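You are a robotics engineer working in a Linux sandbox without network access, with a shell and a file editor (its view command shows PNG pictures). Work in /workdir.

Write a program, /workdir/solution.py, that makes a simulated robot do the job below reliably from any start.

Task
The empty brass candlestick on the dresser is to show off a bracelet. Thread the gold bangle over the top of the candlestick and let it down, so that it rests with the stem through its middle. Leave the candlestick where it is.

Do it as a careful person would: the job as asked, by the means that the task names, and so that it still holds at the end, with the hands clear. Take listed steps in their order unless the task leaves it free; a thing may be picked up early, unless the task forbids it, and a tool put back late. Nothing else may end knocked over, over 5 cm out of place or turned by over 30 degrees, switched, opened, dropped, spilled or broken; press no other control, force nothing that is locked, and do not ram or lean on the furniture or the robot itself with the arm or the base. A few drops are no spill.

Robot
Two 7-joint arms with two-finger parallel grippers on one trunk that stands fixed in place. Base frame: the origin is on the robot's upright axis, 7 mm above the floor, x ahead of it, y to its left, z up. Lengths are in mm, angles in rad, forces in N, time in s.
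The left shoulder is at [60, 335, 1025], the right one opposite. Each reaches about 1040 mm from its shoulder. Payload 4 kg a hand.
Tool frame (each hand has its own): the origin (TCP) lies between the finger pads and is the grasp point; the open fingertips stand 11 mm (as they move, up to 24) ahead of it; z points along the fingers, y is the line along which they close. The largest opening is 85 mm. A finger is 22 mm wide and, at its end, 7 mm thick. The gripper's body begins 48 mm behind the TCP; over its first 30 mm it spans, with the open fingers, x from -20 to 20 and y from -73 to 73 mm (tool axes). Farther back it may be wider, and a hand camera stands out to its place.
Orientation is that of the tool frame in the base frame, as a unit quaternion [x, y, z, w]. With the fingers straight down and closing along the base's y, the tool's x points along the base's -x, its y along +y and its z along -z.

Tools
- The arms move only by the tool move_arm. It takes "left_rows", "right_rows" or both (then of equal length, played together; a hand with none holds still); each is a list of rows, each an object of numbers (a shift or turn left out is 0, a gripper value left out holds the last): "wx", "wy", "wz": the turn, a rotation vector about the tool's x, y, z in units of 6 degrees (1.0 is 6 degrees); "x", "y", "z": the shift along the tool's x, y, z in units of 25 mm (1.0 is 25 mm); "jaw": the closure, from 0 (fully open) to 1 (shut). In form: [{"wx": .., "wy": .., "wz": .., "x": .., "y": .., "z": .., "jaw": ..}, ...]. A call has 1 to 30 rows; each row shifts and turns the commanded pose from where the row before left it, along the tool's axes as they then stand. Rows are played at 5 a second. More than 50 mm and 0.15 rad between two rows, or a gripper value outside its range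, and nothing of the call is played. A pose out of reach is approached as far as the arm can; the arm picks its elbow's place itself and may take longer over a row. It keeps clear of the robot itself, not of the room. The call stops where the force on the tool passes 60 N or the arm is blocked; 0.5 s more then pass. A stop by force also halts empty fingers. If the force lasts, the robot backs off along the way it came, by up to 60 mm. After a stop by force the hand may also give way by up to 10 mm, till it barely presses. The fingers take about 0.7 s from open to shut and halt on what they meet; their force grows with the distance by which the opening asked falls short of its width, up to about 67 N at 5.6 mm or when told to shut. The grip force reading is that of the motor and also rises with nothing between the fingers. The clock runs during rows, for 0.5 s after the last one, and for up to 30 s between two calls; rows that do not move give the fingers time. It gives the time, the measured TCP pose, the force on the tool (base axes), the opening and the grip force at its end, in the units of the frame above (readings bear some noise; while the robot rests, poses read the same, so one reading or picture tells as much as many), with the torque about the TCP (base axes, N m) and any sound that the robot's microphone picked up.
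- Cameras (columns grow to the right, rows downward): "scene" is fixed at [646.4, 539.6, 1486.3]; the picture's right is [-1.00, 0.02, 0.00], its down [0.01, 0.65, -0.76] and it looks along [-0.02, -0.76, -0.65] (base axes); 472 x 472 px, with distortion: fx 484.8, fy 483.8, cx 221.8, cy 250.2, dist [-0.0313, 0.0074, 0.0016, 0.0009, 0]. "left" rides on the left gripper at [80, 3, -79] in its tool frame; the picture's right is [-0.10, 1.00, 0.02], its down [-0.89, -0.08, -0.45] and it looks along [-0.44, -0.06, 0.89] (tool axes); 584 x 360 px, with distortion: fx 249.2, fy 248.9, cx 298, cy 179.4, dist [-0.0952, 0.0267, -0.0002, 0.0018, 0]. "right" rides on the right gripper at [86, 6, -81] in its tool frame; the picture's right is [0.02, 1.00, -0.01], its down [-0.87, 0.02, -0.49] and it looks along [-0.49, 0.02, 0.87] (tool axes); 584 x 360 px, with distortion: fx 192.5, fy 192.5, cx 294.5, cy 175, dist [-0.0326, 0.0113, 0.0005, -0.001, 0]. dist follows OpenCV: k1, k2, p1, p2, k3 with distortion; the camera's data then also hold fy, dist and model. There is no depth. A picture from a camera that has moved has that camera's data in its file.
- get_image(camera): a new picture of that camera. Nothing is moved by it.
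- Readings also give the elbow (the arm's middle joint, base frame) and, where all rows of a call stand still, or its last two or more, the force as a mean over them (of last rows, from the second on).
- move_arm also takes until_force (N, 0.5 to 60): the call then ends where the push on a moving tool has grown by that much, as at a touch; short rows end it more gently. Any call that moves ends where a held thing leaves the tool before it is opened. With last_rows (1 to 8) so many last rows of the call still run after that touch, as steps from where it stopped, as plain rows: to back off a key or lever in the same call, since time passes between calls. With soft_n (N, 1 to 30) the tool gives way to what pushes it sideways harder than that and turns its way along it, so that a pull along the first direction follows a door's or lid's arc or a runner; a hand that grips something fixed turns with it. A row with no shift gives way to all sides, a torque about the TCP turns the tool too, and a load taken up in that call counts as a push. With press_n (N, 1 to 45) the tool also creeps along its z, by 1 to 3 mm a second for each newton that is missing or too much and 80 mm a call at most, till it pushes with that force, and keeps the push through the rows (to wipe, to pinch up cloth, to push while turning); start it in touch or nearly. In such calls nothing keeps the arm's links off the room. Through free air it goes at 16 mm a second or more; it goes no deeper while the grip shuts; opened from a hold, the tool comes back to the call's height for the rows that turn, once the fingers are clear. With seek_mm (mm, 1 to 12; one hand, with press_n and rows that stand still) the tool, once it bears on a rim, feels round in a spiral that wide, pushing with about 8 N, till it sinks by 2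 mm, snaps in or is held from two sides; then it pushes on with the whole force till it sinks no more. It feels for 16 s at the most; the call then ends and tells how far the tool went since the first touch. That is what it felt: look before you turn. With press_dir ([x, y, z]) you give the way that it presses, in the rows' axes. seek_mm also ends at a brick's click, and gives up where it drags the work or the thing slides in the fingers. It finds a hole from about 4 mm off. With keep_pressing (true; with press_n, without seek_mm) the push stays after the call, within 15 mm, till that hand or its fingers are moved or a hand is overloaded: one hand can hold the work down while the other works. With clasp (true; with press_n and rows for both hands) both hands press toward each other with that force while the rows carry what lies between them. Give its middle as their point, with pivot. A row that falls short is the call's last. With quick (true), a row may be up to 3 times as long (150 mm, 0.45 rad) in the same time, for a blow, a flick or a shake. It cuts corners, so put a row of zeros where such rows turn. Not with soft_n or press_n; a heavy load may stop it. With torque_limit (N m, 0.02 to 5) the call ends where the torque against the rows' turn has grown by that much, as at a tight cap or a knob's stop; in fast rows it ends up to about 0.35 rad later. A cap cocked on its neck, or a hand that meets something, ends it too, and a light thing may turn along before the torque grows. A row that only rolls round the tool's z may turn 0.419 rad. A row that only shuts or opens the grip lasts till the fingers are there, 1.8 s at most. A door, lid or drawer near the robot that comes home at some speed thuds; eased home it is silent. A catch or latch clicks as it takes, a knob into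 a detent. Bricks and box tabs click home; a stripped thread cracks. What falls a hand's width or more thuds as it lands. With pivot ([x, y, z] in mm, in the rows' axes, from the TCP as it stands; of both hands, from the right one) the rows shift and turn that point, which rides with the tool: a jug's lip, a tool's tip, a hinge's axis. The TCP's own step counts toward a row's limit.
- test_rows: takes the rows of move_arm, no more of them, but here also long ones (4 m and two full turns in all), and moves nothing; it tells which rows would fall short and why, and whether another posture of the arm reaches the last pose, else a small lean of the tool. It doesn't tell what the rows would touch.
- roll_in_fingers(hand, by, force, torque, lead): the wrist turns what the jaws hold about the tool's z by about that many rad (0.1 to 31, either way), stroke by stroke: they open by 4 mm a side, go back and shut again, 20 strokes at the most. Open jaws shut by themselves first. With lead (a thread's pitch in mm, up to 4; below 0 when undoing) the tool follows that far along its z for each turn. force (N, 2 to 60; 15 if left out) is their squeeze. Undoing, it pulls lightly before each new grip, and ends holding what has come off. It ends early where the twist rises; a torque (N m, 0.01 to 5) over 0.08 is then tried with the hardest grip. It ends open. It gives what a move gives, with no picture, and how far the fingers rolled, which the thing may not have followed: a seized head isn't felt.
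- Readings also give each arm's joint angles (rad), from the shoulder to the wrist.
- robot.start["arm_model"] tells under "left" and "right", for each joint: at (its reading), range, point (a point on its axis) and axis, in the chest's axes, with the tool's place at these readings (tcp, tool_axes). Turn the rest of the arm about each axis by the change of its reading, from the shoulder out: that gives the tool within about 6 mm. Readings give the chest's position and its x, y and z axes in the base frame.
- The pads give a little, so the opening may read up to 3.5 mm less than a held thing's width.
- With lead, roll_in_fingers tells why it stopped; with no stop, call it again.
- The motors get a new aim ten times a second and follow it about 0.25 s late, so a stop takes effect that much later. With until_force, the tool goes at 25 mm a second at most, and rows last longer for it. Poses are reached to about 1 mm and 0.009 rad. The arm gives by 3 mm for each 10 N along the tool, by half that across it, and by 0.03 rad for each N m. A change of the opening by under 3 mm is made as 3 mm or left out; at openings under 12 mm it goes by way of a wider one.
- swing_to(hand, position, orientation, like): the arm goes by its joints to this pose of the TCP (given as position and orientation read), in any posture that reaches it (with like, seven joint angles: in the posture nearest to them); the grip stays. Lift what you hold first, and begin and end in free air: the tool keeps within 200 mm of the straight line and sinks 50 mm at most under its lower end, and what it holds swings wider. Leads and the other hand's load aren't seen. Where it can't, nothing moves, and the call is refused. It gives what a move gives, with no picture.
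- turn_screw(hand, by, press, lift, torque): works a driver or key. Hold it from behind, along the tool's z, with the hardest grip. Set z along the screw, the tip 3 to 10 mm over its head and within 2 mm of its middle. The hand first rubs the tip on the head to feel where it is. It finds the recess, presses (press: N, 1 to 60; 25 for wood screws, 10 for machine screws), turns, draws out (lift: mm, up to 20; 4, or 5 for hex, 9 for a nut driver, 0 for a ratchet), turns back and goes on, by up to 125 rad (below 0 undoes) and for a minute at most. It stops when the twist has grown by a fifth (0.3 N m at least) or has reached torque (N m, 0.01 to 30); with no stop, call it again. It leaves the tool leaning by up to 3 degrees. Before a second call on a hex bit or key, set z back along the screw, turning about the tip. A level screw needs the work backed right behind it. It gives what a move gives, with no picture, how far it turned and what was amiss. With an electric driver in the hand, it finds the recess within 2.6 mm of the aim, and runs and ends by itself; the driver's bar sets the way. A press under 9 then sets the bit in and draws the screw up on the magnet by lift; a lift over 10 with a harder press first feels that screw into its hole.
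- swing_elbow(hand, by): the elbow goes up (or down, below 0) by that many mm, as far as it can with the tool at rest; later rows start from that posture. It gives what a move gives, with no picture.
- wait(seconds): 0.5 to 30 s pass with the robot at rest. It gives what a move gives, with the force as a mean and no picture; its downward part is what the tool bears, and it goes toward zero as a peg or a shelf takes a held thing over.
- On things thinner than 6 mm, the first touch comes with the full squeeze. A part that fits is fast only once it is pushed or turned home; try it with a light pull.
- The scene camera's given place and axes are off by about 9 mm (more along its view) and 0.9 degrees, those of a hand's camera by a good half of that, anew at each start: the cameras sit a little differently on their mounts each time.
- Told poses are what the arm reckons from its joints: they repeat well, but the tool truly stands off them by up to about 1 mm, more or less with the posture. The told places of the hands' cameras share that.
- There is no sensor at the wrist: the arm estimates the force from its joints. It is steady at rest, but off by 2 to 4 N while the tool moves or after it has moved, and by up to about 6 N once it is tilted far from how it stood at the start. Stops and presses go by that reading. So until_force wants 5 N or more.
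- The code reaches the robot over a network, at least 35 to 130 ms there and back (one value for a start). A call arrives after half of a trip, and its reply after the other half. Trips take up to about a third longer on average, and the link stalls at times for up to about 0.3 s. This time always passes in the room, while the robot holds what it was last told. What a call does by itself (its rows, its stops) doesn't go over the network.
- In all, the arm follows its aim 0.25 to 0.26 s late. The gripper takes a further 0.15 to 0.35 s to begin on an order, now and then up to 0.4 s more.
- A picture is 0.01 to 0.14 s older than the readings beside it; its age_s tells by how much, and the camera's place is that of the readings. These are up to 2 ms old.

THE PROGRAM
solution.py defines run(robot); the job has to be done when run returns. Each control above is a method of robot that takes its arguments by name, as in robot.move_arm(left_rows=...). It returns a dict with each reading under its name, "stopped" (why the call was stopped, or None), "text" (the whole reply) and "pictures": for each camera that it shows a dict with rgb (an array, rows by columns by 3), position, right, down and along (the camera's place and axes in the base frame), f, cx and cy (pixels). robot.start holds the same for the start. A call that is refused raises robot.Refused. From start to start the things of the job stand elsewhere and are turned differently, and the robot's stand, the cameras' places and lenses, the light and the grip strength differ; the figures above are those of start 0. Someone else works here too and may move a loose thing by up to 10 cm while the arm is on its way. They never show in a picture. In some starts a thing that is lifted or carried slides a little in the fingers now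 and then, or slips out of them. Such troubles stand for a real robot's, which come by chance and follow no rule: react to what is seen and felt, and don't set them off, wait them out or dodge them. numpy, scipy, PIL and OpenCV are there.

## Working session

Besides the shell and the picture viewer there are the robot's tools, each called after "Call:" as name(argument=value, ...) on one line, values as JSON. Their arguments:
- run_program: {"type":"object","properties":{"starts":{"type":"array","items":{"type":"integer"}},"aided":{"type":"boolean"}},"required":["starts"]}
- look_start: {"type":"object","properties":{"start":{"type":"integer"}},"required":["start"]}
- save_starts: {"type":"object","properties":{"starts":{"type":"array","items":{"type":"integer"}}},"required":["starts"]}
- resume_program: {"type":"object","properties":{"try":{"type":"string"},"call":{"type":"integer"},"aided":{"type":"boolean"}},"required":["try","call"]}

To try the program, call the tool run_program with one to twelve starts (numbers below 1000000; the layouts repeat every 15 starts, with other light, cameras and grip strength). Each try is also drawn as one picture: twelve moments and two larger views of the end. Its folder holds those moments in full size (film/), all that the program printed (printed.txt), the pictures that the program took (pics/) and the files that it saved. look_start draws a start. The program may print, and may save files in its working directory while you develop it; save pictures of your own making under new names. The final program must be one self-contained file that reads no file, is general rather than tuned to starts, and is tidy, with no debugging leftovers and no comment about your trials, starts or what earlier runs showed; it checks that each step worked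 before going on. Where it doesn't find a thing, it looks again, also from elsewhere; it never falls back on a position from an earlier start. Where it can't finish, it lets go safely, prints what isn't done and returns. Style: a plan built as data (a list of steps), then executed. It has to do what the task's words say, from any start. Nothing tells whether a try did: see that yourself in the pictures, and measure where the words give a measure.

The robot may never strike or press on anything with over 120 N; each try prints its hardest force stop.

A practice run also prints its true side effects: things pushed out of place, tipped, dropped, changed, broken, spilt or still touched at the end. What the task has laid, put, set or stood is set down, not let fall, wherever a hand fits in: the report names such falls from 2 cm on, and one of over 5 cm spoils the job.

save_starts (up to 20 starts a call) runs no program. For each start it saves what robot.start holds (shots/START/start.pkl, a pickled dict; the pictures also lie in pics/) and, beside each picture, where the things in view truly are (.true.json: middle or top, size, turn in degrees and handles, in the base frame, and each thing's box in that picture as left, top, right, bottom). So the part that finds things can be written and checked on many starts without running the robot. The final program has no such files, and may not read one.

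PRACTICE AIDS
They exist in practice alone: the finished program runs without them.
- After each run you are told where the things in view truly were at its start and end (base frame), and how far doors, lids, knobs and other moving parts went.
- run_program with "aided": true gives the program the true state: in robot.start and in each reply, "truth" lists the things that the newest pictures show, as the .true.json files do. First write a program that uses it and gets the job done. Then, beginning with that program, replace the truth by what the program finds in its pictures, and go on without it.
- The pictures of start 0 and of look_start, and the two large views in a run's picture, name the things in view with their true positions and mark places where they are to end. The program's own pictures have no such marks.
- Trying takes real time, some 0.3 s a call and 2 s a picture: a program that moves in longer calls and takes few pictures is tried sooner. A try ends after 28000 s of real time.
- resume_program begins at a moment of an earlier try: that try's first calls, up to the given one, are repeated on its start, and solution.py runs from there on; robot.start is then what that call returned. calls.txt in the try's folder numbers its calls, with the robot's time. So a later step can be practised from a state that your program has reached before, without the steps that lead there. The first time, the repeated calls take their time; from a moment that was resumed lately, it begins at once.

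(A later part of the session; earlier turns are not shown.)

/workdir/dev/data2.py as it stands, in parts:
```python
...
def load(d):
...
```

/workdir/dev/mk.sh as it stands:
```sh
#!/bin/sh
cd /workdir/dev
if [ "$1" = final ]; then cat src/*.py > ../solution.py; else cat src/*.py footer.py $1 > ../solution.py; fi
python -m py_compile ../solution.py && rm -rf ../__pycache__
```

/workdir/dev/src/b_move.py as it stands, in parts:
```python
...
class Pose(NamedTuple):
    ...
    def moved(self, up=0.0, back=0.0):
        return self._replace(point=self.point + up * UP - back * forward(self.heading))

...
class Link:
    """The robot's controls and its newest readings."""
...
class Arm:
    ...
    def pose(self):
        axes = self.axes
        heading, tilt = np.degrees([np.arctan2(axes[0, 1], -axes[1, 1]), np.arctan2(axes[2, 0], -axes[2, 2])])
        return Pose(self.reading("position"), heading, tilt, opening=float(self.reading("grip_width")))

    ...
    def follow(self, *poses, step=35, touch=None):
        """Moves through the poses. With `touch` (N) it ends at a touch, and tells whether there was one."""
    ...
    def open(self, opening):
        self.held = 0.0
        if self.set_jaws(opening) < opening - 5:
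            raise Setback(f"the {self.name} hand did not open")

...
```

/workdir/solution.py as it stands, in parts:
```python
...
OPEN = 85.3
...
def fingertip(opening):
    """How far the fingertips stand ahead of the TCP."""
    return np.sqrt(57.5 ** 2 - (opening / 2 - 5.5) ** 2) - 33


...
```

Call:
run_program(starts=[105,106,107,108,109,110,111,112,113,114,115,116])

```text
start 105: the program ran to its end; ended at 207 s after 110 calls; force stops 0; side effects: none; picture: runs/016_start105/film.png
truly, at the start (base frame, mm): bangle bracelet middle [757.0, 7.0, 736.0], turned -6.0 degrees; candlestick middle [850.0, 5.0, 820.0], turned -95.0 degrees; tea tin middle [732.0, -190.0, 788.0], turned 59.0 degrees
truly, at the end (base frame, mm): bangle bracelet middle [853.0, 2.0, 744.0], turned 7.0 degrees; candlestick middle [850.0, 5.0, 820.0], turned -95.0 degrees
truly, parts that move: top left far dresser drawer slides from 0 (shut) to 317 (open) mm: 0 at the start, 0 to 0 on the way, 0 at the end; top right far dresser drawer slides from 0 (shut) to 317 (open) mm: 0 at the start, 0 to 0 on the way, 0 at the end; middle left far dresser drawer slides from 0 (shut) to 317 (open) mm: 0 at the start, 0 to 0 on the way, 0 at the end
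Setback: could not hand it over: the bangle has slipped out of the right hand.
Setback: could not withdraw the left hand: the left hand was stopped in row 1 (right hand): the held thing left the tool; the commanded pose is now the measured one.
Done: the bangle rests round the candlestick's stem.

start 106: the program ran to its end; ended at 121 s after 62 calls; force stops 0; side effects: none; picture: runs/016_start106/film.png
truly, at the start (base frame, mm): bangle bracelet middle [708.0, 51.0, 828.0], turned 1.0 degrees; candlestick middle [965.0, 37.0, 922.0], turned 140.0 degrees
truly, at the end (base frame, mm): bangle bracelet middle [964.0, 37.0, 838.0], turned 16.0 degrees; candlestick middle [965.0, 36.0, 922.0], turned 140.0 degrees
truly, parts that move: top left far dresser drawer slides from 0 (shut) to 353 (open) mm: 0 at the start, 0 to 0 on the way, 0 at the end; top right far dresser drawer slides from 0 (shut) to 353 (open) mm: 0 at the start, 0 to 0 on the way, 0 at the end
Done: the bangle rests round the candlestick's stem.

start 107: the program ran to its end; ended at 123 s after 62 calls; force stops 0; side effects: none; picture: runs/016_start107/film.png
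truly, at the start (base frame, mm): bangle bracelet middle [733.0, 154.0, 757.0], turned 4.0 degrees; candlestick middle [812.0, 70.0, 844.0], turned 97.0 degrees
truly, at the end (base frame, mm): bangle bracelet middle [809.0, 67.0, 766.0], turned -1.0 degrees; candlestick middle [813.0, 71.0, 844.0], turned 97.0 degrees
truly, parts that move: top left far dresser drawer slides from 0 (shut) to 323 (open) mm: 0 at the start, 0 to 0 on the way, 0 at the end; top right far dresser drawer slides from 0 (shut) to 323 (open) mm: 0 at the start, 0 to 0 on the way, 0 at the end
Done: the bangle rests round the candlestick's stem.

start 108: the program ran to its end; ended at 122 s after 62 calls; force stops 0; side effects: none; picture: runs/016_start108/film.png
truly, at the start (base frame, mm): bangle bracelet middle [757.0, -7.0, 764.0], turned -4.0 degrees; candlestick middle [684.0, -304.0, 851.0], turned 51.0 degrees
truly, at the end (base frame, mm): bangle bracelet middle [684.0, -303.0, 773.0], turned -28.0 degrees; candlestick middle [685.0, -304.0, 851.0], turned 51.0 degrees
truly, parts that move: top left far dresser drawer slides from 0 (shut) to 328 (open) mm: 0 at the start, 0 to 0 on the way, 0 at the end; top right far dresser drawer slides from 0 (shut) to 328 (open) mm: 0 at the start, 0 to 0 on the way, 0 at the end
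Done: the bangle rests round the candlestick's stem.

start 109: the program ran to its end; ended at 174 s after 93 calls; force stops 0; side effects: none; picture: runs/016_start109/film.png
truly, at the start (base frame, mm): bangle bracelet middle [683.0, 109.0, 859.0], turned 5.0 degrees; candlestick middle [907.0, -224.0, 960.0], turned 28.0 degrees
truly, at the end (base frame, mm): bangle bracelet middle [904.0, -224.0, 869.0], turned -43.0 degrees; candlestick middle [907.0, -224.0, 960.0], turned 28.0 degrees
truly, parts that move: top left far dresser drawer slides from 0 (shut) to 364 (open) mm: 0 at the start, 0 to 0 on the way, 0 at the end; top right far dresser drawer slides from 0 (shut) to 364 (open) mm: 0 at the start, 0 to 0 on the way, 0 at the end
Setback: could not reach for the bangle: the bangle is no longer where it was seen.
Done: the bangle rests round the candlestick's stem.

start 110: the program ran to its end; ended at 183 s after 101 calls; force stops 0; side effects: none; picture: runs/016_start110/film.png
truly, at the start (base frame, mm): bangle bracelet middle [718.0, 149.0, 861.0], turned 3.0 degrees; candlestick middle [732.0, -63.0, 960.0], turned 22.0 degrees; hand cream box middle [623.0, 24.0, 948.0], turned -6.0 degrees
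truly, at the end (base frame, mm): bangle bracelet middle [730.0, -65.0, 872.0], turned 33.0 degrees; candlestick middle [732.0, -63.0, 960.0], turned 22.0 degrees; syrup bottle middle [689.0, 373.0, 966.0], turned -37.0 degrees
truly, parts that move: top left far dresser drawer slides from 0 (shut) to 367 (open) mm: 0 at the start, 0 to 0 on the way, 0 at the end; top right far dresser drawer slides from 0 (shut) to 367 (open) mm: 0 at the start, 0 to 0 on the way, 0 at the end
Done: the bangle rests round the candlestick's stem.

start 111: the program ran to its end; ended at 119 s after 61 calls; force stops 0; side effects: none; picture: runs/016_start111/film.png
truly, at the start (base frame, mm): bangle bracelet middle [671.0, 145.0, 827.0], turned 6.0 degrees; candlestick middle [801.0, 111.0, 927.0], turned -22.0 degrees
truly, at the end (base frame, mm): bangle bracelet middle [801.0, 111.0, 838.0], turned 13.0 degrees; candlestick middle [801.0, 111.0, 927.0], turned -22.0 degrees
truly, parts that move: top left far dresser drawer slides from 0 (shut) to 356 (open) mm: 0 at the start, 0 to 0 on the way, 0 at the end; top right far dresser drawer slides from 0 (shut) to 356 (open) mm: 0 at the start, 0 to 0 on the way, 0 at the end
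Done: the bangle rests round the candlestick's stem.

start 112: the program ran to its end; ended at 121 s after 62 calls; force stops 0; side effects: none; picture: runs/016_start112/film.png
truly, at the start (base frame, mm): bangle bracelet middle [710.0, 21.0, 761.0], turned 0.0 degrees; candlestick middle [656.0, -285.0, 848.0], turned 111.0 degrees
truly, at the end (base frame, mm): bangle bracelet middle [654.0, -285.0, 770.0], turned -25.0 degrees; candlestick middle [656.0, -285.0, 848.0], turned 111.0 degrees
truly, parts that move: top left far dresser drawer slides from 0 (shut) to 323 (open) mm: 0 at the start, 0 to 0 on the way, 0 at the end; top right far dresser drawer slides from 0 (shut) to 323 (open) mm: 0 at the start, 0 to 0 on the way, 0 at the end
Done: the bangle rests round the candlestick's stem.

start 113: the program ran to its end; ended at 168 s after 93 calls; force stops 0; side effects: none; picture: runs/016_start113/film.png
truly, at the start (base frame, mm): bangle bracelet middle [718.0, 190.0, 866.0], turned 6.0 degrees; candlestick middle [939.0, -72.0, 965.0], turned 89.0 degrees
truly, at the end (base frame, mm): bangle bracelet middle [936.0, -71.0, 876.0], turned 25.0 degrees; candlestick middle [939.0, -72.0, 965.0], turned 89.0 degrees
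truly, parts that move: top left far dresser drawer slides from 0 (shut) to 366 (open) mm: 0 at the start, 0 to 0 on the way, 0 at the end
Setback: could not reach for the bangle: the bangle is no longer where it was seen.
Done: the bangle rests round the candlestick's stem.

start 114: the program ran to its end; ended at 120 s after 61 calls; force stops 0; side effects: none; picture: runs/016_start114/film.png
truly, at the start (base frame, mm): bangle bracelet middle [733.0, -6.0, 847.0], turned -5.0 degrees; candlestick middle [656.0, -358.0, 947.0], turned 98.0 degrees; room spray bottle middle [610.0, -207.0, 923.0], turned -179.0 degrees
truly, at the end (base frame, mm): bangle bracelet middle [653.0, -358.0, 858.0], turned -32.0 degrees; candlestick middle [657.0, -358.0, 947.0], turned 98.0 degrees; room spray bottle middle [610.0, -207.0, 923.0], turned -179.0 degrees
truly, parts that move: top left far dresser drawer slides from 0 (shut) to 360 (open) mm: 0 at the start, 0 to 0 on the way, 0 at the end
Done: the bangle rests round the candlestick's stem.

start 115: the program ran to its end; ended at 252 s after 143 calls; force stops 0; side effects: none; picture: runs/016_start115/film.png
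truly, at the start (base frame, mm): bangle bracelet middle [746.0, -5.0, 860.0], turned -6.0 degrees; candlestick middle [948.0, -144.0, 958.0], turned -99.0 degrees
truly, at the end (base frame, mm): bangle bracelet middle [948.0, -144.0, 870.0], turned -18.0 degrees; candlestick middle [948.0, -144.0, 958.0], turned -99.0 degrees
truly, parts that move: top left far dresser drawer slides from 0 (shut) to 367 (open) mm: 0 at the start, 0 to 0 on the way, 0 at the end; top right far dresser drawer slides from 0 (shut) to 367 (open) mm: 0 at the start, 0 to 0 on the way, 0 at the end
Setback: could not reach for the bangle: the bangle is no longer where it was seen.
Setback: could not bring it over the cup: the bangle has slipped out of the right hand.
Done: the bangle rests round the candlestick's stem.

start 116: the program ran to its end; ended at 122 s after 62 calls; force stops 0; side effects: none; picture: runs/016_start116/film.png
truly, at the start (base frame, mm): bangle bracelet middle [740.0, 45.0, 850.0], turned -5.0 degrees; candlestick middle [981.0, -10.0, 948.0], turned 150.0 degrees
truly, at the end (base frame, mm): bangle bracelet middle [984.0, -10.0, 860.0], turned -11.0 degrees; candlestick middle [981.0, -10.0, 948.0], turned 150.0 degrees
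truly, parts that move: top left far dresser drawer slides from 0 (shut) to 364 (open) mm: 0 at the start, 0 to 0 on the way, 0 at the end; top right far dresser drawer slides from 0 (shut) to 364 (open) mm: 0 at the start, 0 to 0 on the way, 0 at the end
Done: the bangle rests round the candlestick's stem.
```

View /workdir/runs/016_start105/film.png

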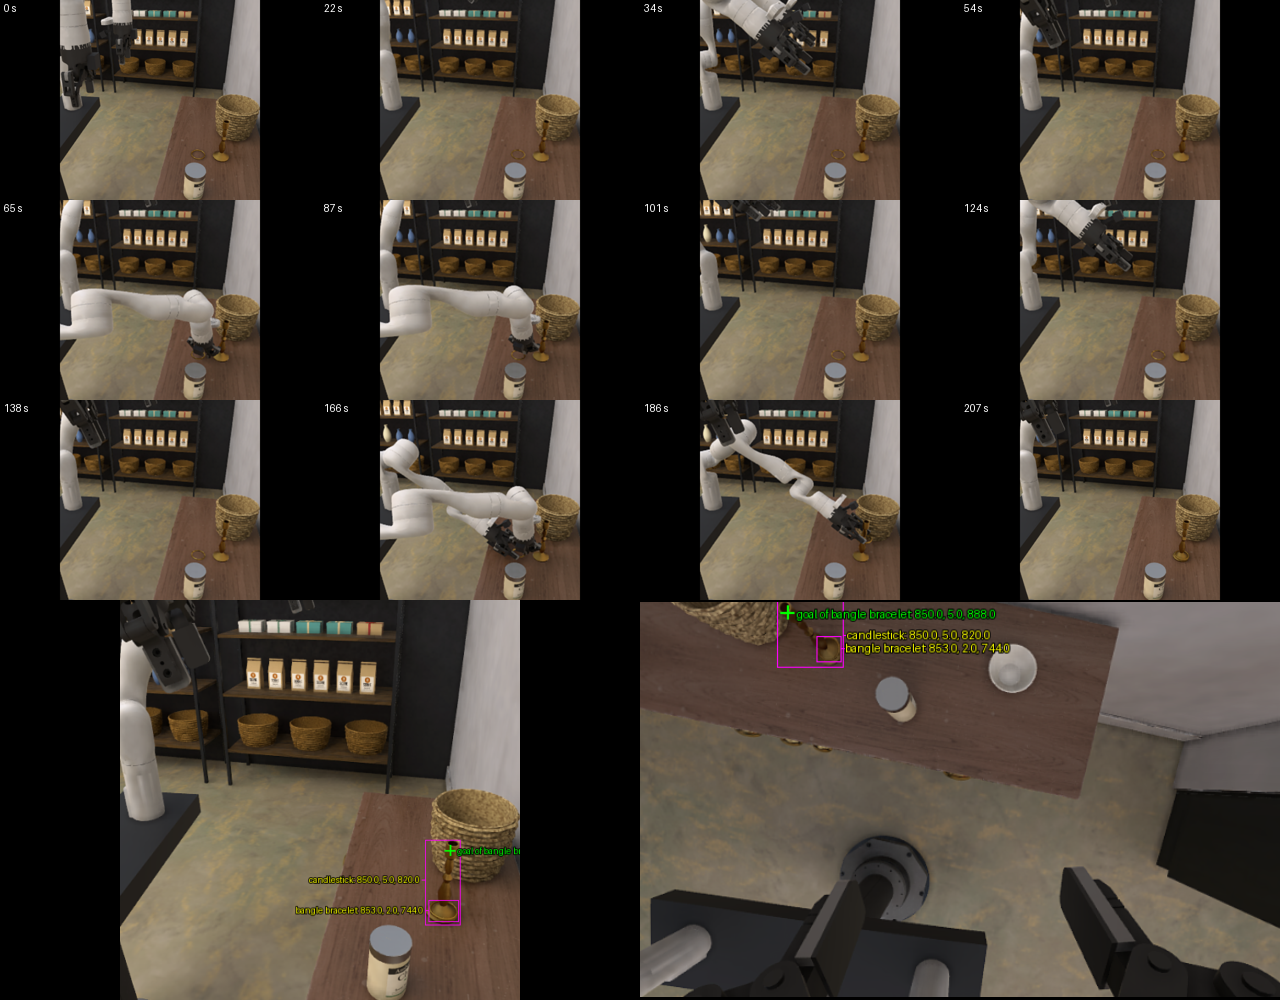

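View /workdir/runs/016_start115/film.png

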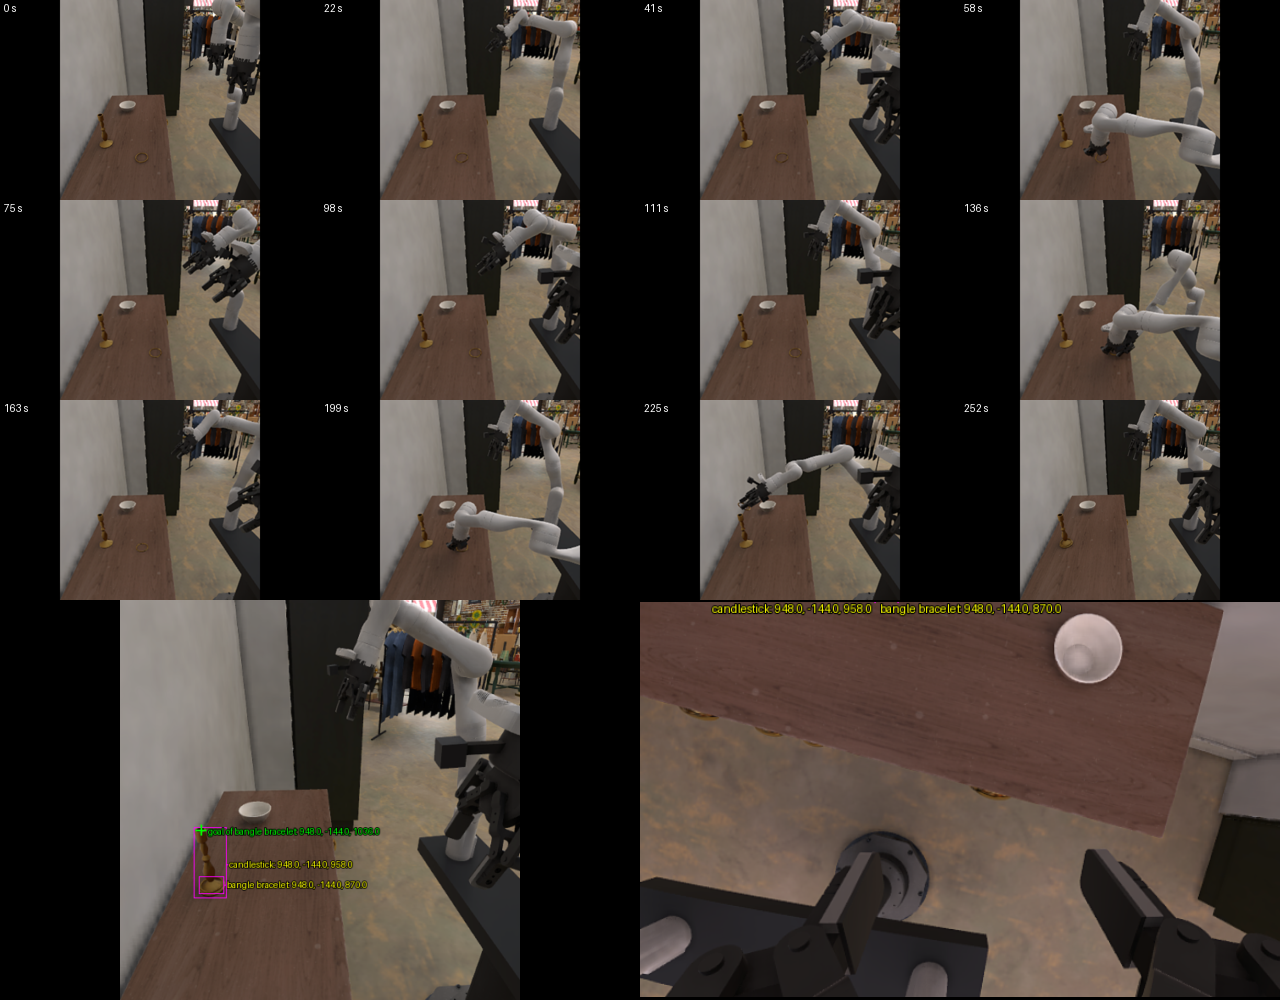

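```bash
cd /workdir/runs/016_start105 && sed -n '24,50p' calls.txt; ls pics | grep png | tr '\n' ' '; ls film
```

```text
24 51.5 s swing_to
25 53.8 s move_arm
26 59.0 s move_arm
27 59.1 s get_image
28 61.0 s move_arm
29 61.1 s get_image
30 65.4 s move_arm
31 66.9 s move_arm
32 67.0 s get_image
33 68.3 s move_arm
34 73.8 s move_arm
35 75.0 s move_arm
36 76.5 s move_arm
37 76.7 s get_image
38 78.5 s move_arm
39 79.5 s move_arm
40 80.2 s move_arm
41 81.4 s move_arm
42 86.7 s move_arm
43 87.9 s move_arm
44 89.1 s move_arm
45 90.9 s move_arm
46 95.5 s move_arm
47 97.1 s move_arm
48 98.1 s swing_to
49 99.0 s swing_to
50 101.3 s move_arm
000_left.png 000_right.png 000_scene.png 006_left.png 007_right.png 010_left.png 011_right.png 013_left.png 014_right.png 017_left.png 018_right.png 020_left.png 021_right.png 023_left.png 025_right.png 036_right.png 038_right.png 042_right.png 048_right.png 066_left.png 067_right.png 069_left.png 070_right.png 073_left.png 074_right.png 076_left.png 077_right.png 080_left.png 081_right.png 083_left.png 084_right.png 094_right.png 096_right.png 100_right.png 106_right.png 117_left.png 119_left.png 121_left.png 124_left.png 126_left.png 134_left.png 00_0s.png
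01_22s.png
02_34s.png
03_54s.png
04_65s.png
05_87s.png
06_101s.png
07_124s.png
08_138s.png
09_166s.png
10_186s.png
11_207s.png
```

```bash
cd /workdir/dev && cp ../solution.py final_v1.py && cat > f3.py <<'E'

def run(robot):
    def show(t, r):
        print(t, r['clock'], r['stopped'], [(h, r[h + '_position'], r[h + '_grip_width'], r[h + '_gripper_force'], r[h + '_ft_force']) for h in ('left', 'right')])
    show('start', robot.start)
    for h in ('left', 'right'): show('pic', robot.get_image(camera=h))
    show('close', robot.move_arm(left_rows=[{'jaw': 1 - 46 / OPEN}]))
    for h in ('left', 'right'): show('pic', robot.get_image(camera=h))
E
./mk.sh f3.py
```

```text
(no output)
```

Call:
resume_program(try="016_start105", call=39, aided=true)

```text
start 105: the program crashed; ended at 80 s after 1 calls; force stops 0; side effects: the hand isn't clear of bangle; picture: runs/017_start105/film.png
truly, at the start (base frame, mm): bangle bracelet middle [757.0, 7.0, 736.0], turned -6.0 degrees; candlestick middle [850.0, 5.0, 820.0], turned -95.0 degrees; tea tin middle [732.0, -190.0, 788.0], turned 59.0 degrees
truly, at the end (base frame, mm): bangle bracelet middle [757.0, 4.0, 736.0], turned 2.0 degrees; candlestick middle [850.0, 5.0, 820.0], turned -95.0 degrees; tea tin middle [732.0, -190.0, 788.0], turned 59.0 degrees; wicker basket middle [932.0, 189.0, 812.0], turned -95.0 degrees
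truly, parts that move: top left far dresser drawer slides from 0 (shut) to 317 (open) mm: 0 at the start, 0 to 0 on the way, 0 at the end; top right far dresser drawer slides from 0 (shut) to 317 (open) mm: 0 at the start, 0 to 0 on the way, 0 at the end; middle left far dresser drawer slides from 0 (shut) to 317 (open) mm: 0 at the start, 0 to 0 on the way, 0 at the end
start 79.5 None [('left', [751.6, 7.3, 758.3], 75.1, 0.1, [-1.2, 0.7, -0.8]), ('right', [781.1, -7.0, 774.8], 0.0, 1.7, [-0.8, -0.6, -1.6])]
Traceback (most recent call last):
  File "solution.py", line 1168, in run
    for h in ('left', 'right'): show('pic', robot.get_image(camera=h))
                                ~~~~^^^^^^^^^^^^^^^^^^^^^^^^^^^^^^^^^^
  File "solution.py", line 1166, in show
    print(t, r['clock'], r['stopped'], [(h, r[h + '_position'], r[h + '_grip_width'], r[h + '_gripper_force'], r[h + '_ft_force']) for h in ('left', 'right')])
             ~^^^^^^^^^
KeyError: 'clock'
```

```bash
cd /workdir/dev && python - <<'E'
from PIL import Image
fs=['042_right','048_right','100_right','106_right']
ims=[Image.open(f'../runs/016_start105/pics/{f}.png').crop((200,150,420,330)).resize((660,540),Image.LANCZOS) for f in fs]
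o=Image.new('RGB',(1320,1080))
for i,m in enumerate(ims): o.paste(m,(i%2*660,i//2*540))
o=o.point(lambda v:min(255,int(255*(v/255)**0.65)))
o.save('a.png')
E
cat > f3.py <<'E'

def run(robot):
    def show(t, r):
        print(t, r['clock'], r['stopped'], [(h, r[h + '_position'], r[h + '_grip_width'], r[h + '_gripper_force'], r[h + '_ft_force']) for h in ('left', 'right')])
    def pic():
        for h in ('left', 'right'):
            r = robot.get_image(camera=h)
        print([t for t in r['truth'] if 'bangle' in t['name']])
    show('start', robot.start); pic()
    link = Link(robot); arm = Arm(link, 'right')
    for _ in range(3):
        arm.follow(arm.pose.moved(up=5), step=8); show('up', link.readings); pic()
E
./mk.sh f3.py
```

```text
(no output)
```

View /workdir/dev/a.png

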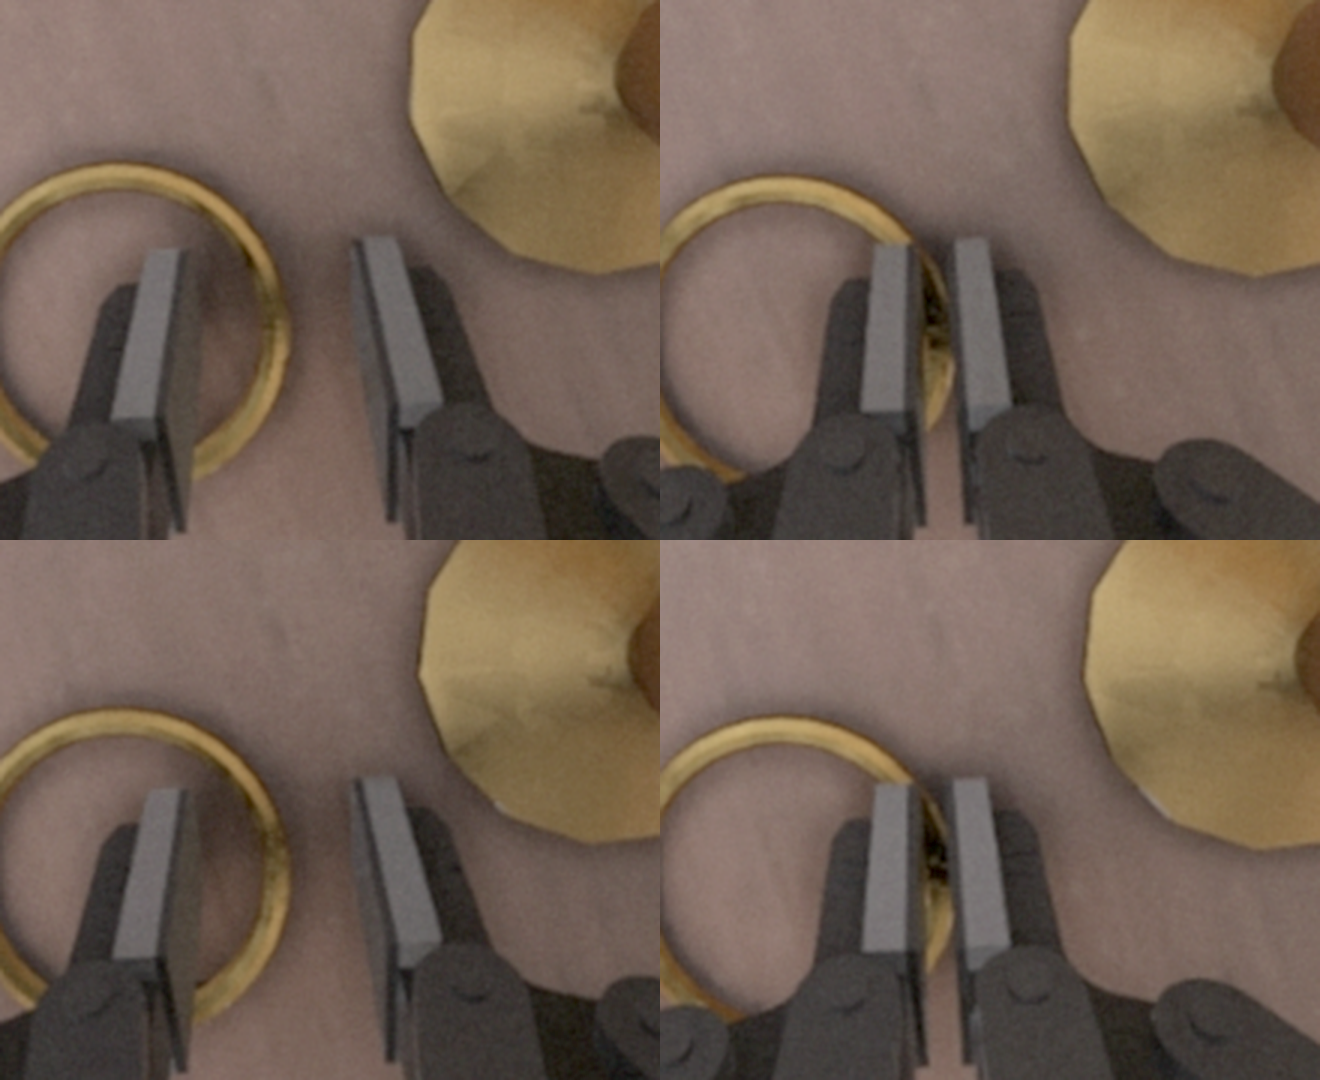

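Call:
resume_program(try="016_start105", call=38, aided=true)

```text
start 105: the program crashed; ended at 82 s after 9 calls; force stops 0; side effects: the hand isn't clear of bangle; picture: runs/018_start105/film.png
truly, at the start (base frame, mm): bangle bracelet middle [757.0, 7.0, 736.0], turned -6.0 degrees; candlestick middle [850.0, 5.0, 820.0], turned -95.0 degrees; tea tin middle [732.0, -190.0, 788.0], turned 59.0 degrees
truly, at the end (base frame, mm): bangle bracelet middle [757.0, 3.0, 736.0], turned 2.0 degrees; candlestick middle [850.0, 5.0, 820.0], turned -95.0 degrees; tea tin middle [732.0, -190.0, 788.0], turned 59.0 degrees; wicker basket middle [932.0, 189.0, 812.0], turned -95.0 degrees
truly, parts that move: top left far dresser drawer slides from 0 (shut) to 317 (open) mm: 0 at the start, 0 to 0 on the way, 0 at the end; top right far dresser drawer slides from 0 (shut) to 317 (open) mm: 0 at the start, 0 to 0 on the way, 0 at the end; middle left far dresser drawer slides from 0 (shut) to 317 (open) mm: 0 at the start, 0 to 0 on the way, 0 at the end
start 78.5 None [('left', [751.7, 7.3, 757.6], 75.1, 0.1, [-1.2, 0.7, -1.0]), ('right', [780.7, -7.1, 760.7], 5.4, 34.1, [-0.8, 0.5, -0.4])]
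[{'name': 'bangle bracelet', 'centre': [756.0, 5.0, 736.0], 'size': [59.0, 5.0, 59.0], 'yaw': -2.0, 'tilt': 89, 'foot_top_z': [733.0, 739.0]}]
up 79.5 None [('left', [751.6, 7.3, 758.2], 75.1, 0.0, [-1.2, 0.7, -0.8]), ('right', [781.6, -6.6, 764.8], 5.4, 33.8, [-1.2, -0.2, -1.0])]
[{'name': 'bangle bracelet', 'centre': [757.0, 4.0, 738.0], 'size': [59.0, 5.0, 59.0], 'yaw': 1.0, 'tilt': 85, 'foot_top_z': [732.0, 744.0]}]
up 80.6 None [('left', [751.6, 7.3, 758.1], 75.1, 0.1, [-1.3, 0.5, -1.1]), ('right', [781.6, -7.0, 770.6], 5.4, 0.0, [1.2, 0.6, -1.3])]
[{'name': 'bangle bracelet', 'centre': [757.0, 3.0, 736.0], 'size': [59.0, 5.0, 59.0], 'yaw': 2.0, 'tilt': 90, 'foot_top_z': [733.0, 738.0]}]
Traceback (most recent call last):
  File "solution.py", line 1174, in run
    arm.follow(arm.pose.moved(up=5), step=8); show('up', link.readings); pic()
    ~~~~~~~~~~^^^^^^^^^^^^^^^^^^^^^^^^^^^^^^
  File "solution.py", line 600, in follow
    raise Setback(f"the {self.name} hand was {stopped}")
<run_path>.Setback: the right hand was stopped in row 1 (right hand): the held thing left the tool; the commanded pose is now the measured one
```

```bash
cd /workdir/dev && cp final_v1.py ../solution.py && cat > pd.py <<'E'
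import sys,glob,pickle,numpy as np
sys.path.insert(0,'/workdir/dev')
from final_v1 import fingertip
from scipy.spatial.transform import Rotation as R
np.set_printoptions(precision=1,suppress=True,linewidth=200)
def corner(r,h):
    A=R.from_quat(r[h+'_orientation']).as_matrix(); return np.array(r[h+'_position'])+A@[-11,0,fingertip(r[h+'_grip_width'])],A
for d in sorted(glob.glob('/workdir/runs/'+sys.argv[1]+'_*')):
    L=pickle.load(open(d+'/log.pkl','rb'))
    def B(r): return next((t for t in r.get('truth',[]) if 'bangle' in t['name']),None)
    tops=[B(r)['foot_top_z'][0] for t,r in L[:25] if B(r)]; top=np.median(tops)
    for i,(t,r) in enumerate(L):
        if t=='pinch the bangle' and (i+1==len(L) or L[i+1][0]!=t):
            h=min(('left','right'),key=lambda h:r[h+'_grip_width'])
            c,A=corner(r,h)
            tc=[rr for tt,rr in L[:i] if tt=='reach for the bangle' and rr.get('stopped')][-1]
            nxt=[(tt,rr) for tt,rr in L[i+1:i+14]]
            slip=[tt[:12] for tt,rr in nxt if 'left the tool' in (rr.get('stopped') or '')]
            tilts=[B(rr)['tilt'] for tt,rr in nxt if B(rr) and 'clock' not in rr]
            ws=[rr[h+'_grip_width'] for tt,rr in nxt[:4] if 'clock' in rr]
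            print(d.split('/')[-1],h[0],'tilt %2.0f'%np.degrees(np.arctan2(A[2,0],-A[2,2])),'touch %5.1f Fz %4.1f'%(corner(tc,h)[0][2]-top,tc[h+'_ft_force'][2]),'pinch %5.1f Fz %4.1f'%(c[2]-top,r[h+'_ft_force'][2]),'w',r[h+'_grip_width'],ws,'gf',r[h+'_gripper_force'],tilts[:3],slip)
E
python pd.py '01[1234]'
```

```text
011_start30 r tilt 25 touch  -0.3 Fz  1.5 pinch  -0.2 Fz  2.3 w 6.5 [6.5, 6.5, 6.5] gf 67.3 [90, 90, 90] []
011_start31 l tilt 25 touch   0.1 Fz  1.5 pinch  -0.1 Fz -0.8 w 5.6 [5.6, 5.6, 5.6] gf 49.8 [90, 97, 98] []
011_start40 l tilt 25 touch   0.0 Fz -0.1 pinch   0.1 Fz  0.3 w 6.0 [5.5, 5.5, 5.5] gf 68.1 [90, 91, 91] []
012_start0 l tilt 25 touch  -0.4 Fz  1.2 pinch   0.1 Fz  2.2 w 6.0 [6.0, 5.7, 5.7] gf 65.0 [90, 95, 95] []
012_start1 l tilt 25 touch   0.4 Fz  1.5 pinch   0.7 Fz  1.1 w 5.5 [5.5, 5.5, 5.5] gf 33.4 [90, 92, 93] []
012_start11 l tilt 25 touch   1.1 Fz  1.2 pinch   1.4 Fz  4.8 w 6.1 [6.1, 6.1, 6.1] gf 50.4 [90] ['bring it ove']
012_start11 l tilt 45 touch   1.5 Fz  3.0 pinch   1.4 Fz  2.4 w 6.1 [6.1, 6.1, 25.9, 25.9] gf 49.9 [90, 90, 90] []
012_start11 l tilt 25 touch   1.0 Fz  1.0 pinch   1.4 Fz  1.4 w 7.0 [7.0, 7.0, 7.0] gf 52.0 [90, 91, 91] []
012_start12 r tilt 25 touch  -0.4 Fz  2.1 pinch  -0.1 Fz  1.1 w 6.7 [6.7, 6.7, 6.5] gf 40.3 [90, 91, 90] []
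012_start2 l tilt 25 touch  -0.2 Fz  2.4 pinch  -0.1 Fz  2.2 w 5.1 [5.1, 5.1, 5.1] gf 28.7 [89, 88, 89] []
012_start3 l tilt 25 touch  -0.3 Fz  4.1 pinch   0.1 Fz  3.3 w 5.2 [5.2, 5.2, 5.2] gf 91.1 [90, 90, 90] []
012_start4 l tilt 25 touch  -0.7 Fz  2.3 pinch  -0.1 Fz  2.5 w 6.0 [6.0, 6.0, 6.0] gf 70.0 [90, 90, 90] []
012_start6 l tilt 25 touch   0.4 Fz  1.8 pinch   0.3 Fz  0.2 w 5.9 [5.9, 5.9, 5.9] gf 49.7 [89] ['bring it ove']
012_start6 l tilt 25 touch   0.4 Fz -1.0 pinch   0.3 Fz  0.2 w 5.9 [5.9, 5.9, 5.9] gf 50.7 [90] []
012_start6 r tilt 25 touch   0.6 Fz  2.1 pinch   0.8 Fz  1.3 w 7.8 [7.8, 7.8, 7.8] gf 51.2 [91, 91, 91] []
012_start7 l tilt 25 touch  -0.9 Fz  1.5 pinch  -0.7 Fz  0.4 w 5.6 [5.6, 5.6, 5.6] gf 26.2 [90, 92, 92] []
012_start8 l tilt 25 touch  -0.1 Fz  3.9 pinch  -0.1 Fz -0.6 w 6.0 [6.0, 6.0, 6.0] gf 61.1 [90] []
012_start9 l tilt 25 touch   0.0 Fz  0.6 pinch   0.1 Fz  1.8 w 6.1 [6.1, 6.1, 6.1] gf 39.3 [90, 94, 94] []
013_start10 l tilt 25 touch   0.1 Fz  2.5 pinch   0.4 Fz  4.1 w 5.9 [5.9, 5.9, 5.6] gf 92.9 [90, 90, 90] []
013_start13 l tilt 25 touch  -0.1 Fz  3.0 pinch   0.2 Fz  1.2 w 7.3 [7.3, 7.3, 7.3] gf 92.0 [90, 90, 90] []
013_start14 r tilt 25 touch  -0.1 Fz  0.5 pinch  -0.0 Fz -1.0 w 7.5 [7.5, 6.8, 6.8] gf 21.7 [90, 82, 81] []
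013_start15 r tilt 25 touch   0.1 Fz -0.7 pinch   0.3 Fz  0.8 w 6.3 [6.3, 6.3, 6.3] gf 20.7 [90, 90, 90] []
013_start16 l tilt 25 touch   0.3 Fz  0.0 pinch   0.1 Fz  0.5 w 5.6 [5.6, 5.6, 5.6] gf 52.6 [90, 90, 91] []
013_start17 l tilt 30 touch  -0.8 Fz  0.0 pinch  -0.5 Fz  0.6 w 6.2 [0.0, 26.1, 26.1, 26.1] gf 22.8 [90, 90, 90] ['lay it where']
013_start17 l tilt 30 touch  -0.5 Fz  0.8 pinch  -0.7 Fz  1.9 w 5.9 [0.0, 26.1, 26.1, 26.1] gf 22.3 [90, 90, 90] ['lay it where']
013_start17 l tilt 25 touch  -0.4 Fz -0.4 pinch  -0.3 Fz  3.0 w 5.1 [5.1, 5.1, 5.1] gf 21.3 [90, 90, 90] []
013_start18 l tilt 25 touch   0.7 Fz  1.6 pinch   0.9 Fz  2.1 w 5.3 [5.3, 5.3, 5.3] gf 30.6 [90] ['bring it ove']
013_start18 l tilt 25 touch   1.1 Fz  2.0 pinch   0.9 Fz  1.2 w 5.3 [5.3, 5.3, 5.3] gf 30.8 [90] ['bring it ove']
013_start18 l tilt 25 touch   0.9 Fz  0.5 pinch   1.0 Fz  5.0 w 5.3 [5.3, 5.3, 5.3] gf 30.7 [90, 90, 90] []
013_start19 l tilt 25 touch   0.9 Fz  1.2 pinch   1.3 Fz  2.6 w 6.0 [6.0, 6.0, 6.0] gf 67.5 [90, 91, 91] []
013_start20 l tilt 30 touch  -0.2 Fz  0.9 pinch  -0.0 Fz  1.7 w 7.2 [7.2, 7.2, 26.0, 26.0] gf 35.1 [90, 90, 90] []
013_start20 l tilt 30 touch  -0.4 Fz  2.6 pinch   0.0 Fz  3.7 w 6.0 [6.0, 6.0, 26.0, 26.0] gf 32.7 [90, 90, 90] []
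013_start20 l tilt 25 touch  -0.2 Fz  2.5 pinch  -0.3 Fz  4.2 w 6.0 [6.0, 6.0, 6.0] gf 33.1 [90, 90, 90] []
013_start27 r tilt 60 touch  -0.2 Fz  2.4 pinch  -0.2 Fz  0.9 w 5.3 [5.3, 5.3, 26.0, 26.0] gf 44.3 [90, 90, 90] []
013_start27 l tilt 25 touch  -0.1 Fz -1.3 pinch  -0.2 Fz  0.0 w 5.5 [5.5, 6.0, 0.0] gf 44.3 [89] ['hand it over']
013_start27 l tilt 25 touch  -0.1 Fz -0.9 pinch   0.1 Fz  1.1 w 6.0 [6.0, 5.5, 5.5] gf 45.3 [90, 92, 92] []
013_start5 l tilt 30 touch   0.2 Fz  0.1 pinch  -0.1 Fz  2.1 w 7.2 [7.2, 7.2, 25.8, 25.8] gf 20.6 [90, 90, 90] []
013_start5 l tilt 25 touch   0.4 Fz  1.3 pinch   0.5 Fz  1.0 w 6.1 [6.1, 6.1, 6.1] gf 19.8 [90, 90, 90] []
013_start6 r tilt 25 touch   1.0 Fz  2.7 pinch   1.3 Fz  1.3 w 7.8 [7.1, 7.1, 7.1] gf 52.0 [90, 90, 90] []
014_start0 l tilt 25 touch  -0.4 Fz  0.6 pinch  -0.2 Fz  3.4 w 6.0 [6.0, 5.7, 5.7] gf 64.4 [90, 96, 96] []
014_start1 l tilt 25 touch   0.1 Fz  2.5 pinch   0.1 Fz  0.8 w 5.5 [5.5, 5.5, 5.5] gf 33.3 [90, 90] []
014_start1 r tilt 30 touch   0.7 Fz  2.5 pinch   0.9 Fz  4.6 w 5.5 [5.5, 5.5, 26.0, 26.0] gf 32.7 [90, 90, 90] []
014_start1 l tilt 25 touch   0.1 Fz  1.3 pinch   0.0 Fz  2.1 w 5.5 [5.5, 5.5, 5.5] gf 32.9 [90, 90, 90] []
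014_start2 l tilt 25 touch  -0.2 Fz  3.0 pinch  -0.3 Fz  2.9 w 5.6 [5.6, 5.6, 5.6] gf 29.0 [89, 90] []
014_start3 l tilt 25 touch  -0.5 Fz  2.3 pinch   0.3 Fz  4.6 w 5.2 [5.2, 5.2, 5.2] gf 91.0 [90, 90] []
014_start8 l tilt 25 touch  -0.2 Fz  3.4 pinch   0.3 Fz  1.2 w 6.0 [6.0, 6.0, 6.0] gf 60.4 [] []
014_start9 l tilt 25 touch  -0.0 Fz  0.0 pinch   0.1 Fz -0.1 w 6.1 [6.1, 6.1, 6.1] gf 39.2 [90, 94, 94] []
```

```bash
cd /workdir/dev && ./mk.sh final && cmp ../solution.py final_v1.py && echo same
```

```text
same
```

Call:
run_program(starts=[117,118,119,2001,2002,2003,2004,2005,2006,2007,2008,2009])

```text
start 117: the program ran to its end; ended at 125 s after 62 calls; force stops 0; side effects: none; picture: runs/019_start117/film.png
truly, at the start (base frame, mm): bangle bracelet middle [691.0, 103.0, 753.0], turned 0.0 degrees; candlestick middle [650.0, -47.0, 844.0], turned -128.0 degrees; syrup bottle middle [690.0, 248.0, 844.0], turned 166.0 degrees
truly, at the end (base frame, mm): bangle bracelet middle [648.0, -46.0, 762.0], turned -25.0 degrees; candlestick middle [650.0, -47.0, 844.0], turned -128.0 degrees
truly, parts that move: top left far dresser drawer slides from 0 (shut) to 323 (open) mm: 0 at the start, 0 to 0 on the way, 0 at the end; top right far dresser drawer slides from 0 (shut) to 323 (open) mm: 0 at the start, 0 to 0 on the way, 0 at the end
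Done: the bangle rests round the candlestick's stem.

start 118: the program ran to its end; ended at 123 s after 61 calls; force stops 0; side effects: none; picture: runs/019_start118/film.png
truly, at the start (base frame, mm): bangle bracelet middle [727.0, 17.0, 861.0], turned -3.0 degrees; candlestick middle [896.0, -281.0, 961.0], turned 86.0 degrees
truly, at the end (base frame, mm): bangle bracelet middle [893.0, -282.0, 871.0], turned 4.0 degrees; candlestick middle [896.0, -280.0, 961.0], turned 86.0 degrees; hand cream box middle [641.0, -128.0, 945.0], turned -55.0 degrees
truly, parts that move: top left far dresser drawer slides from 0 (shut) to 366 (open) mm: 0 at the start, 0 to 0 on the way, 0 at the end
Done: the bangle rests round the candlestick's stem.

start 119: the program ran to its end; ended at 118 s after 61 calls; force stops 0; side effects: none; picture: runs/019_start119/film.png
truly, at the start (base frame, mm): bangle bracelet middle [673.0, 73.0, 870.0], turned -2.0 degrees; candlestick middle [822.0, -289.0, 972.0], turned -13.0 degrees
truly, at the end (base frame, mm): bangle bracelet middle [819.0, -285.0, 880.0], turned -9.0 degrees; candlestick middle [822.0, -289.0, 972.0], turned -13.0 degrees
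truly, parts that move: top left far dresser drawer slides from 0 (shut) to 368 (open) mm: 0 at the start, 0 to 0 on the way, 0 at the end
Done: the bangle rests round the candlestick's stem.

start 2001: the program ran to its end; ended at 113 s after 61 calls; force stops 0; side effects: none; picture: runs/019_start2001/film.png
truly, at the start (base frame, mm): bangle bracelet middle [671.0, 145.0, 827.0], turned 6.0 degrees; candlestick middle [801.0, 111.0, 927.0], turned -22.0 degrees
truly, at the end (base frame, mm): bangle bracelet middle [801.0, 112.0, 838.0], turned 13.0 degrees; candlestick middle [801.0, 111.0, 927.0], turned -22.0 degrees
Done: the bangle rests round the candlestick's stem.

start 2002: the program ran to its end; ended at 176 s after 94 calls; force stops 0; side effects: none; picture: runs/019_start2002/film.png
truly, at the start (base frame, mm): bangle bracelet middle [710.0, 21.0, 761.0], turned 0.0 degrees; candlestick middle [656.0, -285.0, 848.0], turned 111.0 degrees
truly, at the end (base frame, mm): bangle bracelet middle [655.0, -285.0, 770.0], turned -25.0 degrees; candlestick middle [656.0, -285.0, 848.0], turned 111.0 degrees
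truly, parts that move: top left far dresser drawer slides from 0 (shut) to 323 (open) mm: 0 at the start, 0 to 0 on the way, 0 at the end; top right far dresser drawer slides from 0 (shut) to 323 (open) mm: 0 at the start, 0 to 0 on the way, 0 at the end
Setback: could not reach for the bangle: the bangle is no longer where it was seen.
Done: the bangle rests round the candlestick's stem.

start 2003: the program ran to its end; ended at 119 s after 61 calls; force stops 0; side effects: none; picture: runs/019_start2003/film.png
truly, at the start (base frame, mm): bangle bracelet middle [718.0, 190.0, 866.0], turned 6.0 degrees; candlestick middle [939.0, -72.0, 965.0], turned 89.0 degrees
truly, at the end (base frame, mm): bangle bracelet middle [937.0, -72.0, 876.0], turned -9.0 degrees; candlestick middle [939.0, -72.0, 965.0], turned 89.0 degrees
truly, parts that move: top left far dresser drawer slides from 0 (shut) to 366 (open) mm: 0 at the start, 0 to 0 on the way, 0 at the end; top right far dresser drawer slides from 0 (shut) to 366 (open) mm: 0 at the start, 0 to 0 on the way, 0 at the end
Done: the bangle rests round the candlestick's stem.

start 2004: the program ran to its end; ended at 281 s after 149 calls; force stops 0; side effects: none; picture: runs/019_start2004/film.png
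truly, at the start (base frame, mm): bangle bracelet middle [733.0, -6.0, 847.0], turned -5.0 degrees; candlestick middle [656.0, -358.0, 947.0], turned 98.0 degrees; room spray bottle middle [610.0, -207.0, 923.0], turned -179.0 degrees
truly, at the end (base frame, mm): bangle bracelet middle [659.0, -356.0, 858.0], turned 177.0 degrees; candlestick middle [656.0, -358.0, 947.0], turned 98.0 degrees; room spray bottle middle [610.0, -207.0, 923.0], turned -179.0 degrees
truly, parts that move: top left far dresser drawer slides from 0 (shut) to 360 (open) mm: 0 at the start, 0 to 0 on the way, 0 at the end; top right far dresser drawer slides from 0 (shut) to 360 (open) mm: 0 at the start, 0 to 0 on the way, 0 at the end; middle right far dresser drawer slides from 0 (shut) to 360 (open) mm: 0 at the start, 0 to 0 on the way, 0 at the end
Setback: could not bring it over the cup: the bangle has slipped out of the right hand.
Done: the bangle rests round the candlestick's stem.

start 2005: the program ran to its end; ended at 115 s after 61 calls; force stops 0; side effects: none; picture: runs/019_start2005/film.png
truly, at the start (base frame, mm): bangle bracelet middle [746.0, -5.0, 860.0], turned -6.0 degrees; candlestick middle [948.0, -144.0, 958.0], turned -99.0 degrees
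truly, at the end (base frame, mm): bangle bracelet middle [946.0, -144.0, 870.0], turned -18.0 degrees; candlestick middle [948.0, -143.0, 958.0], turned -99.0 degrees
truly, parts that move: top left far dresser drawer slides from 0 (shut) to 367 (open) mm: 0 at the start, 0 to 0 on the way, 0 at the end; top right far dresser drawer slides from 0 (shut) to 367 (open) mm: 0 at the start, 0 to 0 on the way, 0 at the end
Done: the bangle rests round the candlestick's stem.

start 2006: the program ran to its end; ended at 195 s after 108 calls; force stops 0; side effects: none; picture: runs/019_start2006/film.png
truly, at the start (base frame, mm): bangle bracelet middle [740.0, 45.0, 850.0], turned -5.0 degrees; candlestick middle [981.0, -10.0, 948.0], turned 150.0 degrees
truly, at the end (base frame, mm): bangle bracelet middle [979.0, -12.0, 860.0], turned -43.0 degrees; candlestick middle [982.0, -10.0, 948.0], turned 150.0 degrees
truly, parts that move: top left far dresser drawer slides from 0 (shut) to 364 (open) mm: 0 at the start, 0 to 0 on the way, 0 at the end; top right far dresser drawer slides from 0 (shut) to 364 (open) mm: 0 at the start, 0 to 0 on the way, 0 at the end
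Setback: could not bring it over the cup: the bangle has slipped out of the right hand.
Done: the bangle rests round the candlestick's stem.

start 2007: the program ran to its end; ended at 121 s after 62 calls; force stops 0; side effects: none; picture: runs/019_start2007/film.png
truly, at the start (base frame, mm): bangle bracelet middle [691.0, 103.0, 753.0], turned 0.0 degrees; candlestick middle [650.0, -47.0, 844.0], turned -128.0 degrees
truly, at the end (base frame, mm): bangle bracelet middle [649.0, -48.0, 762.0], turned -4.0 degrees; candlestick middle [650.0, -47.0, 844.0], turned -128.0 degrees
truly, parts that move: top left far dresser drawer slides from 0 (shut) to 323 (open) mm: 0 at the start, 0 to 0 on the way, 0 at the end; top right far dresser drawer slides from 0 (shut) to 323 (open) mm: 0 at the start, 0 to 0 on the way, 0 at the end
Done: the bangle rests round the candlestick's stem.

start 2008: the program ran to its end; ended at 119 s after 61 calls; force stops 0; side effects: none; picture: runs/019_start2008/film.png
truly, at the start (base frame, mm): bangle bracelet middle [727.0, 17.0, 861.0], turned -3.0 degrees; candlestick middle [896.0, -281.0, 961.0], turned 86.0 degrees
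truly, at the end (base frame, mm): bangle bracelet middle [896.0, -280.0, 871.0], turned 4.0 degrees; candlestick middle [896.0, -281.0, 961.0], turned 86.0 degrees; hand cream box middle [641.0, -128.0, 945.0], turned -55.0 degrees
truly, parts that move: top left far dresser drawer slides from 0 (shut) to 366 (open) mm: 0 at the start, 0 to 0 on the way, 0 at the end
Done: the bangle rests round the candlestick's stem.

start 2009: the program ran to its end; ended at 172 s after 93 calls; force stops 0; side effects: none; picture: runs/019_start2009/film.png
truly, at the start (base frame, mm): bangle bracelet middle [673.0, 73.0, 870.0], turned -2.0 degrees; candlestick middle [822.0, -289.0, 972.0], turned -13.0 degrees
truly, at the end (base frame, mm): bangle bracelet middle [822.0, -287.0, 880.0], turned -10.0 degrees; candlestick middle [822.0, -288.0, 972.0], turned -12.0 degrees
truly, parts that move: top left far dresser drawer slides from 0 (shut) to 368 (open) mm: 0 at the start, 0 to 0 on the way, 0 at the end
Setback: could not reach for the bangle: the bangle is no longer where it was seen.
Done: the bangle rests round the candlestick's stem.
```

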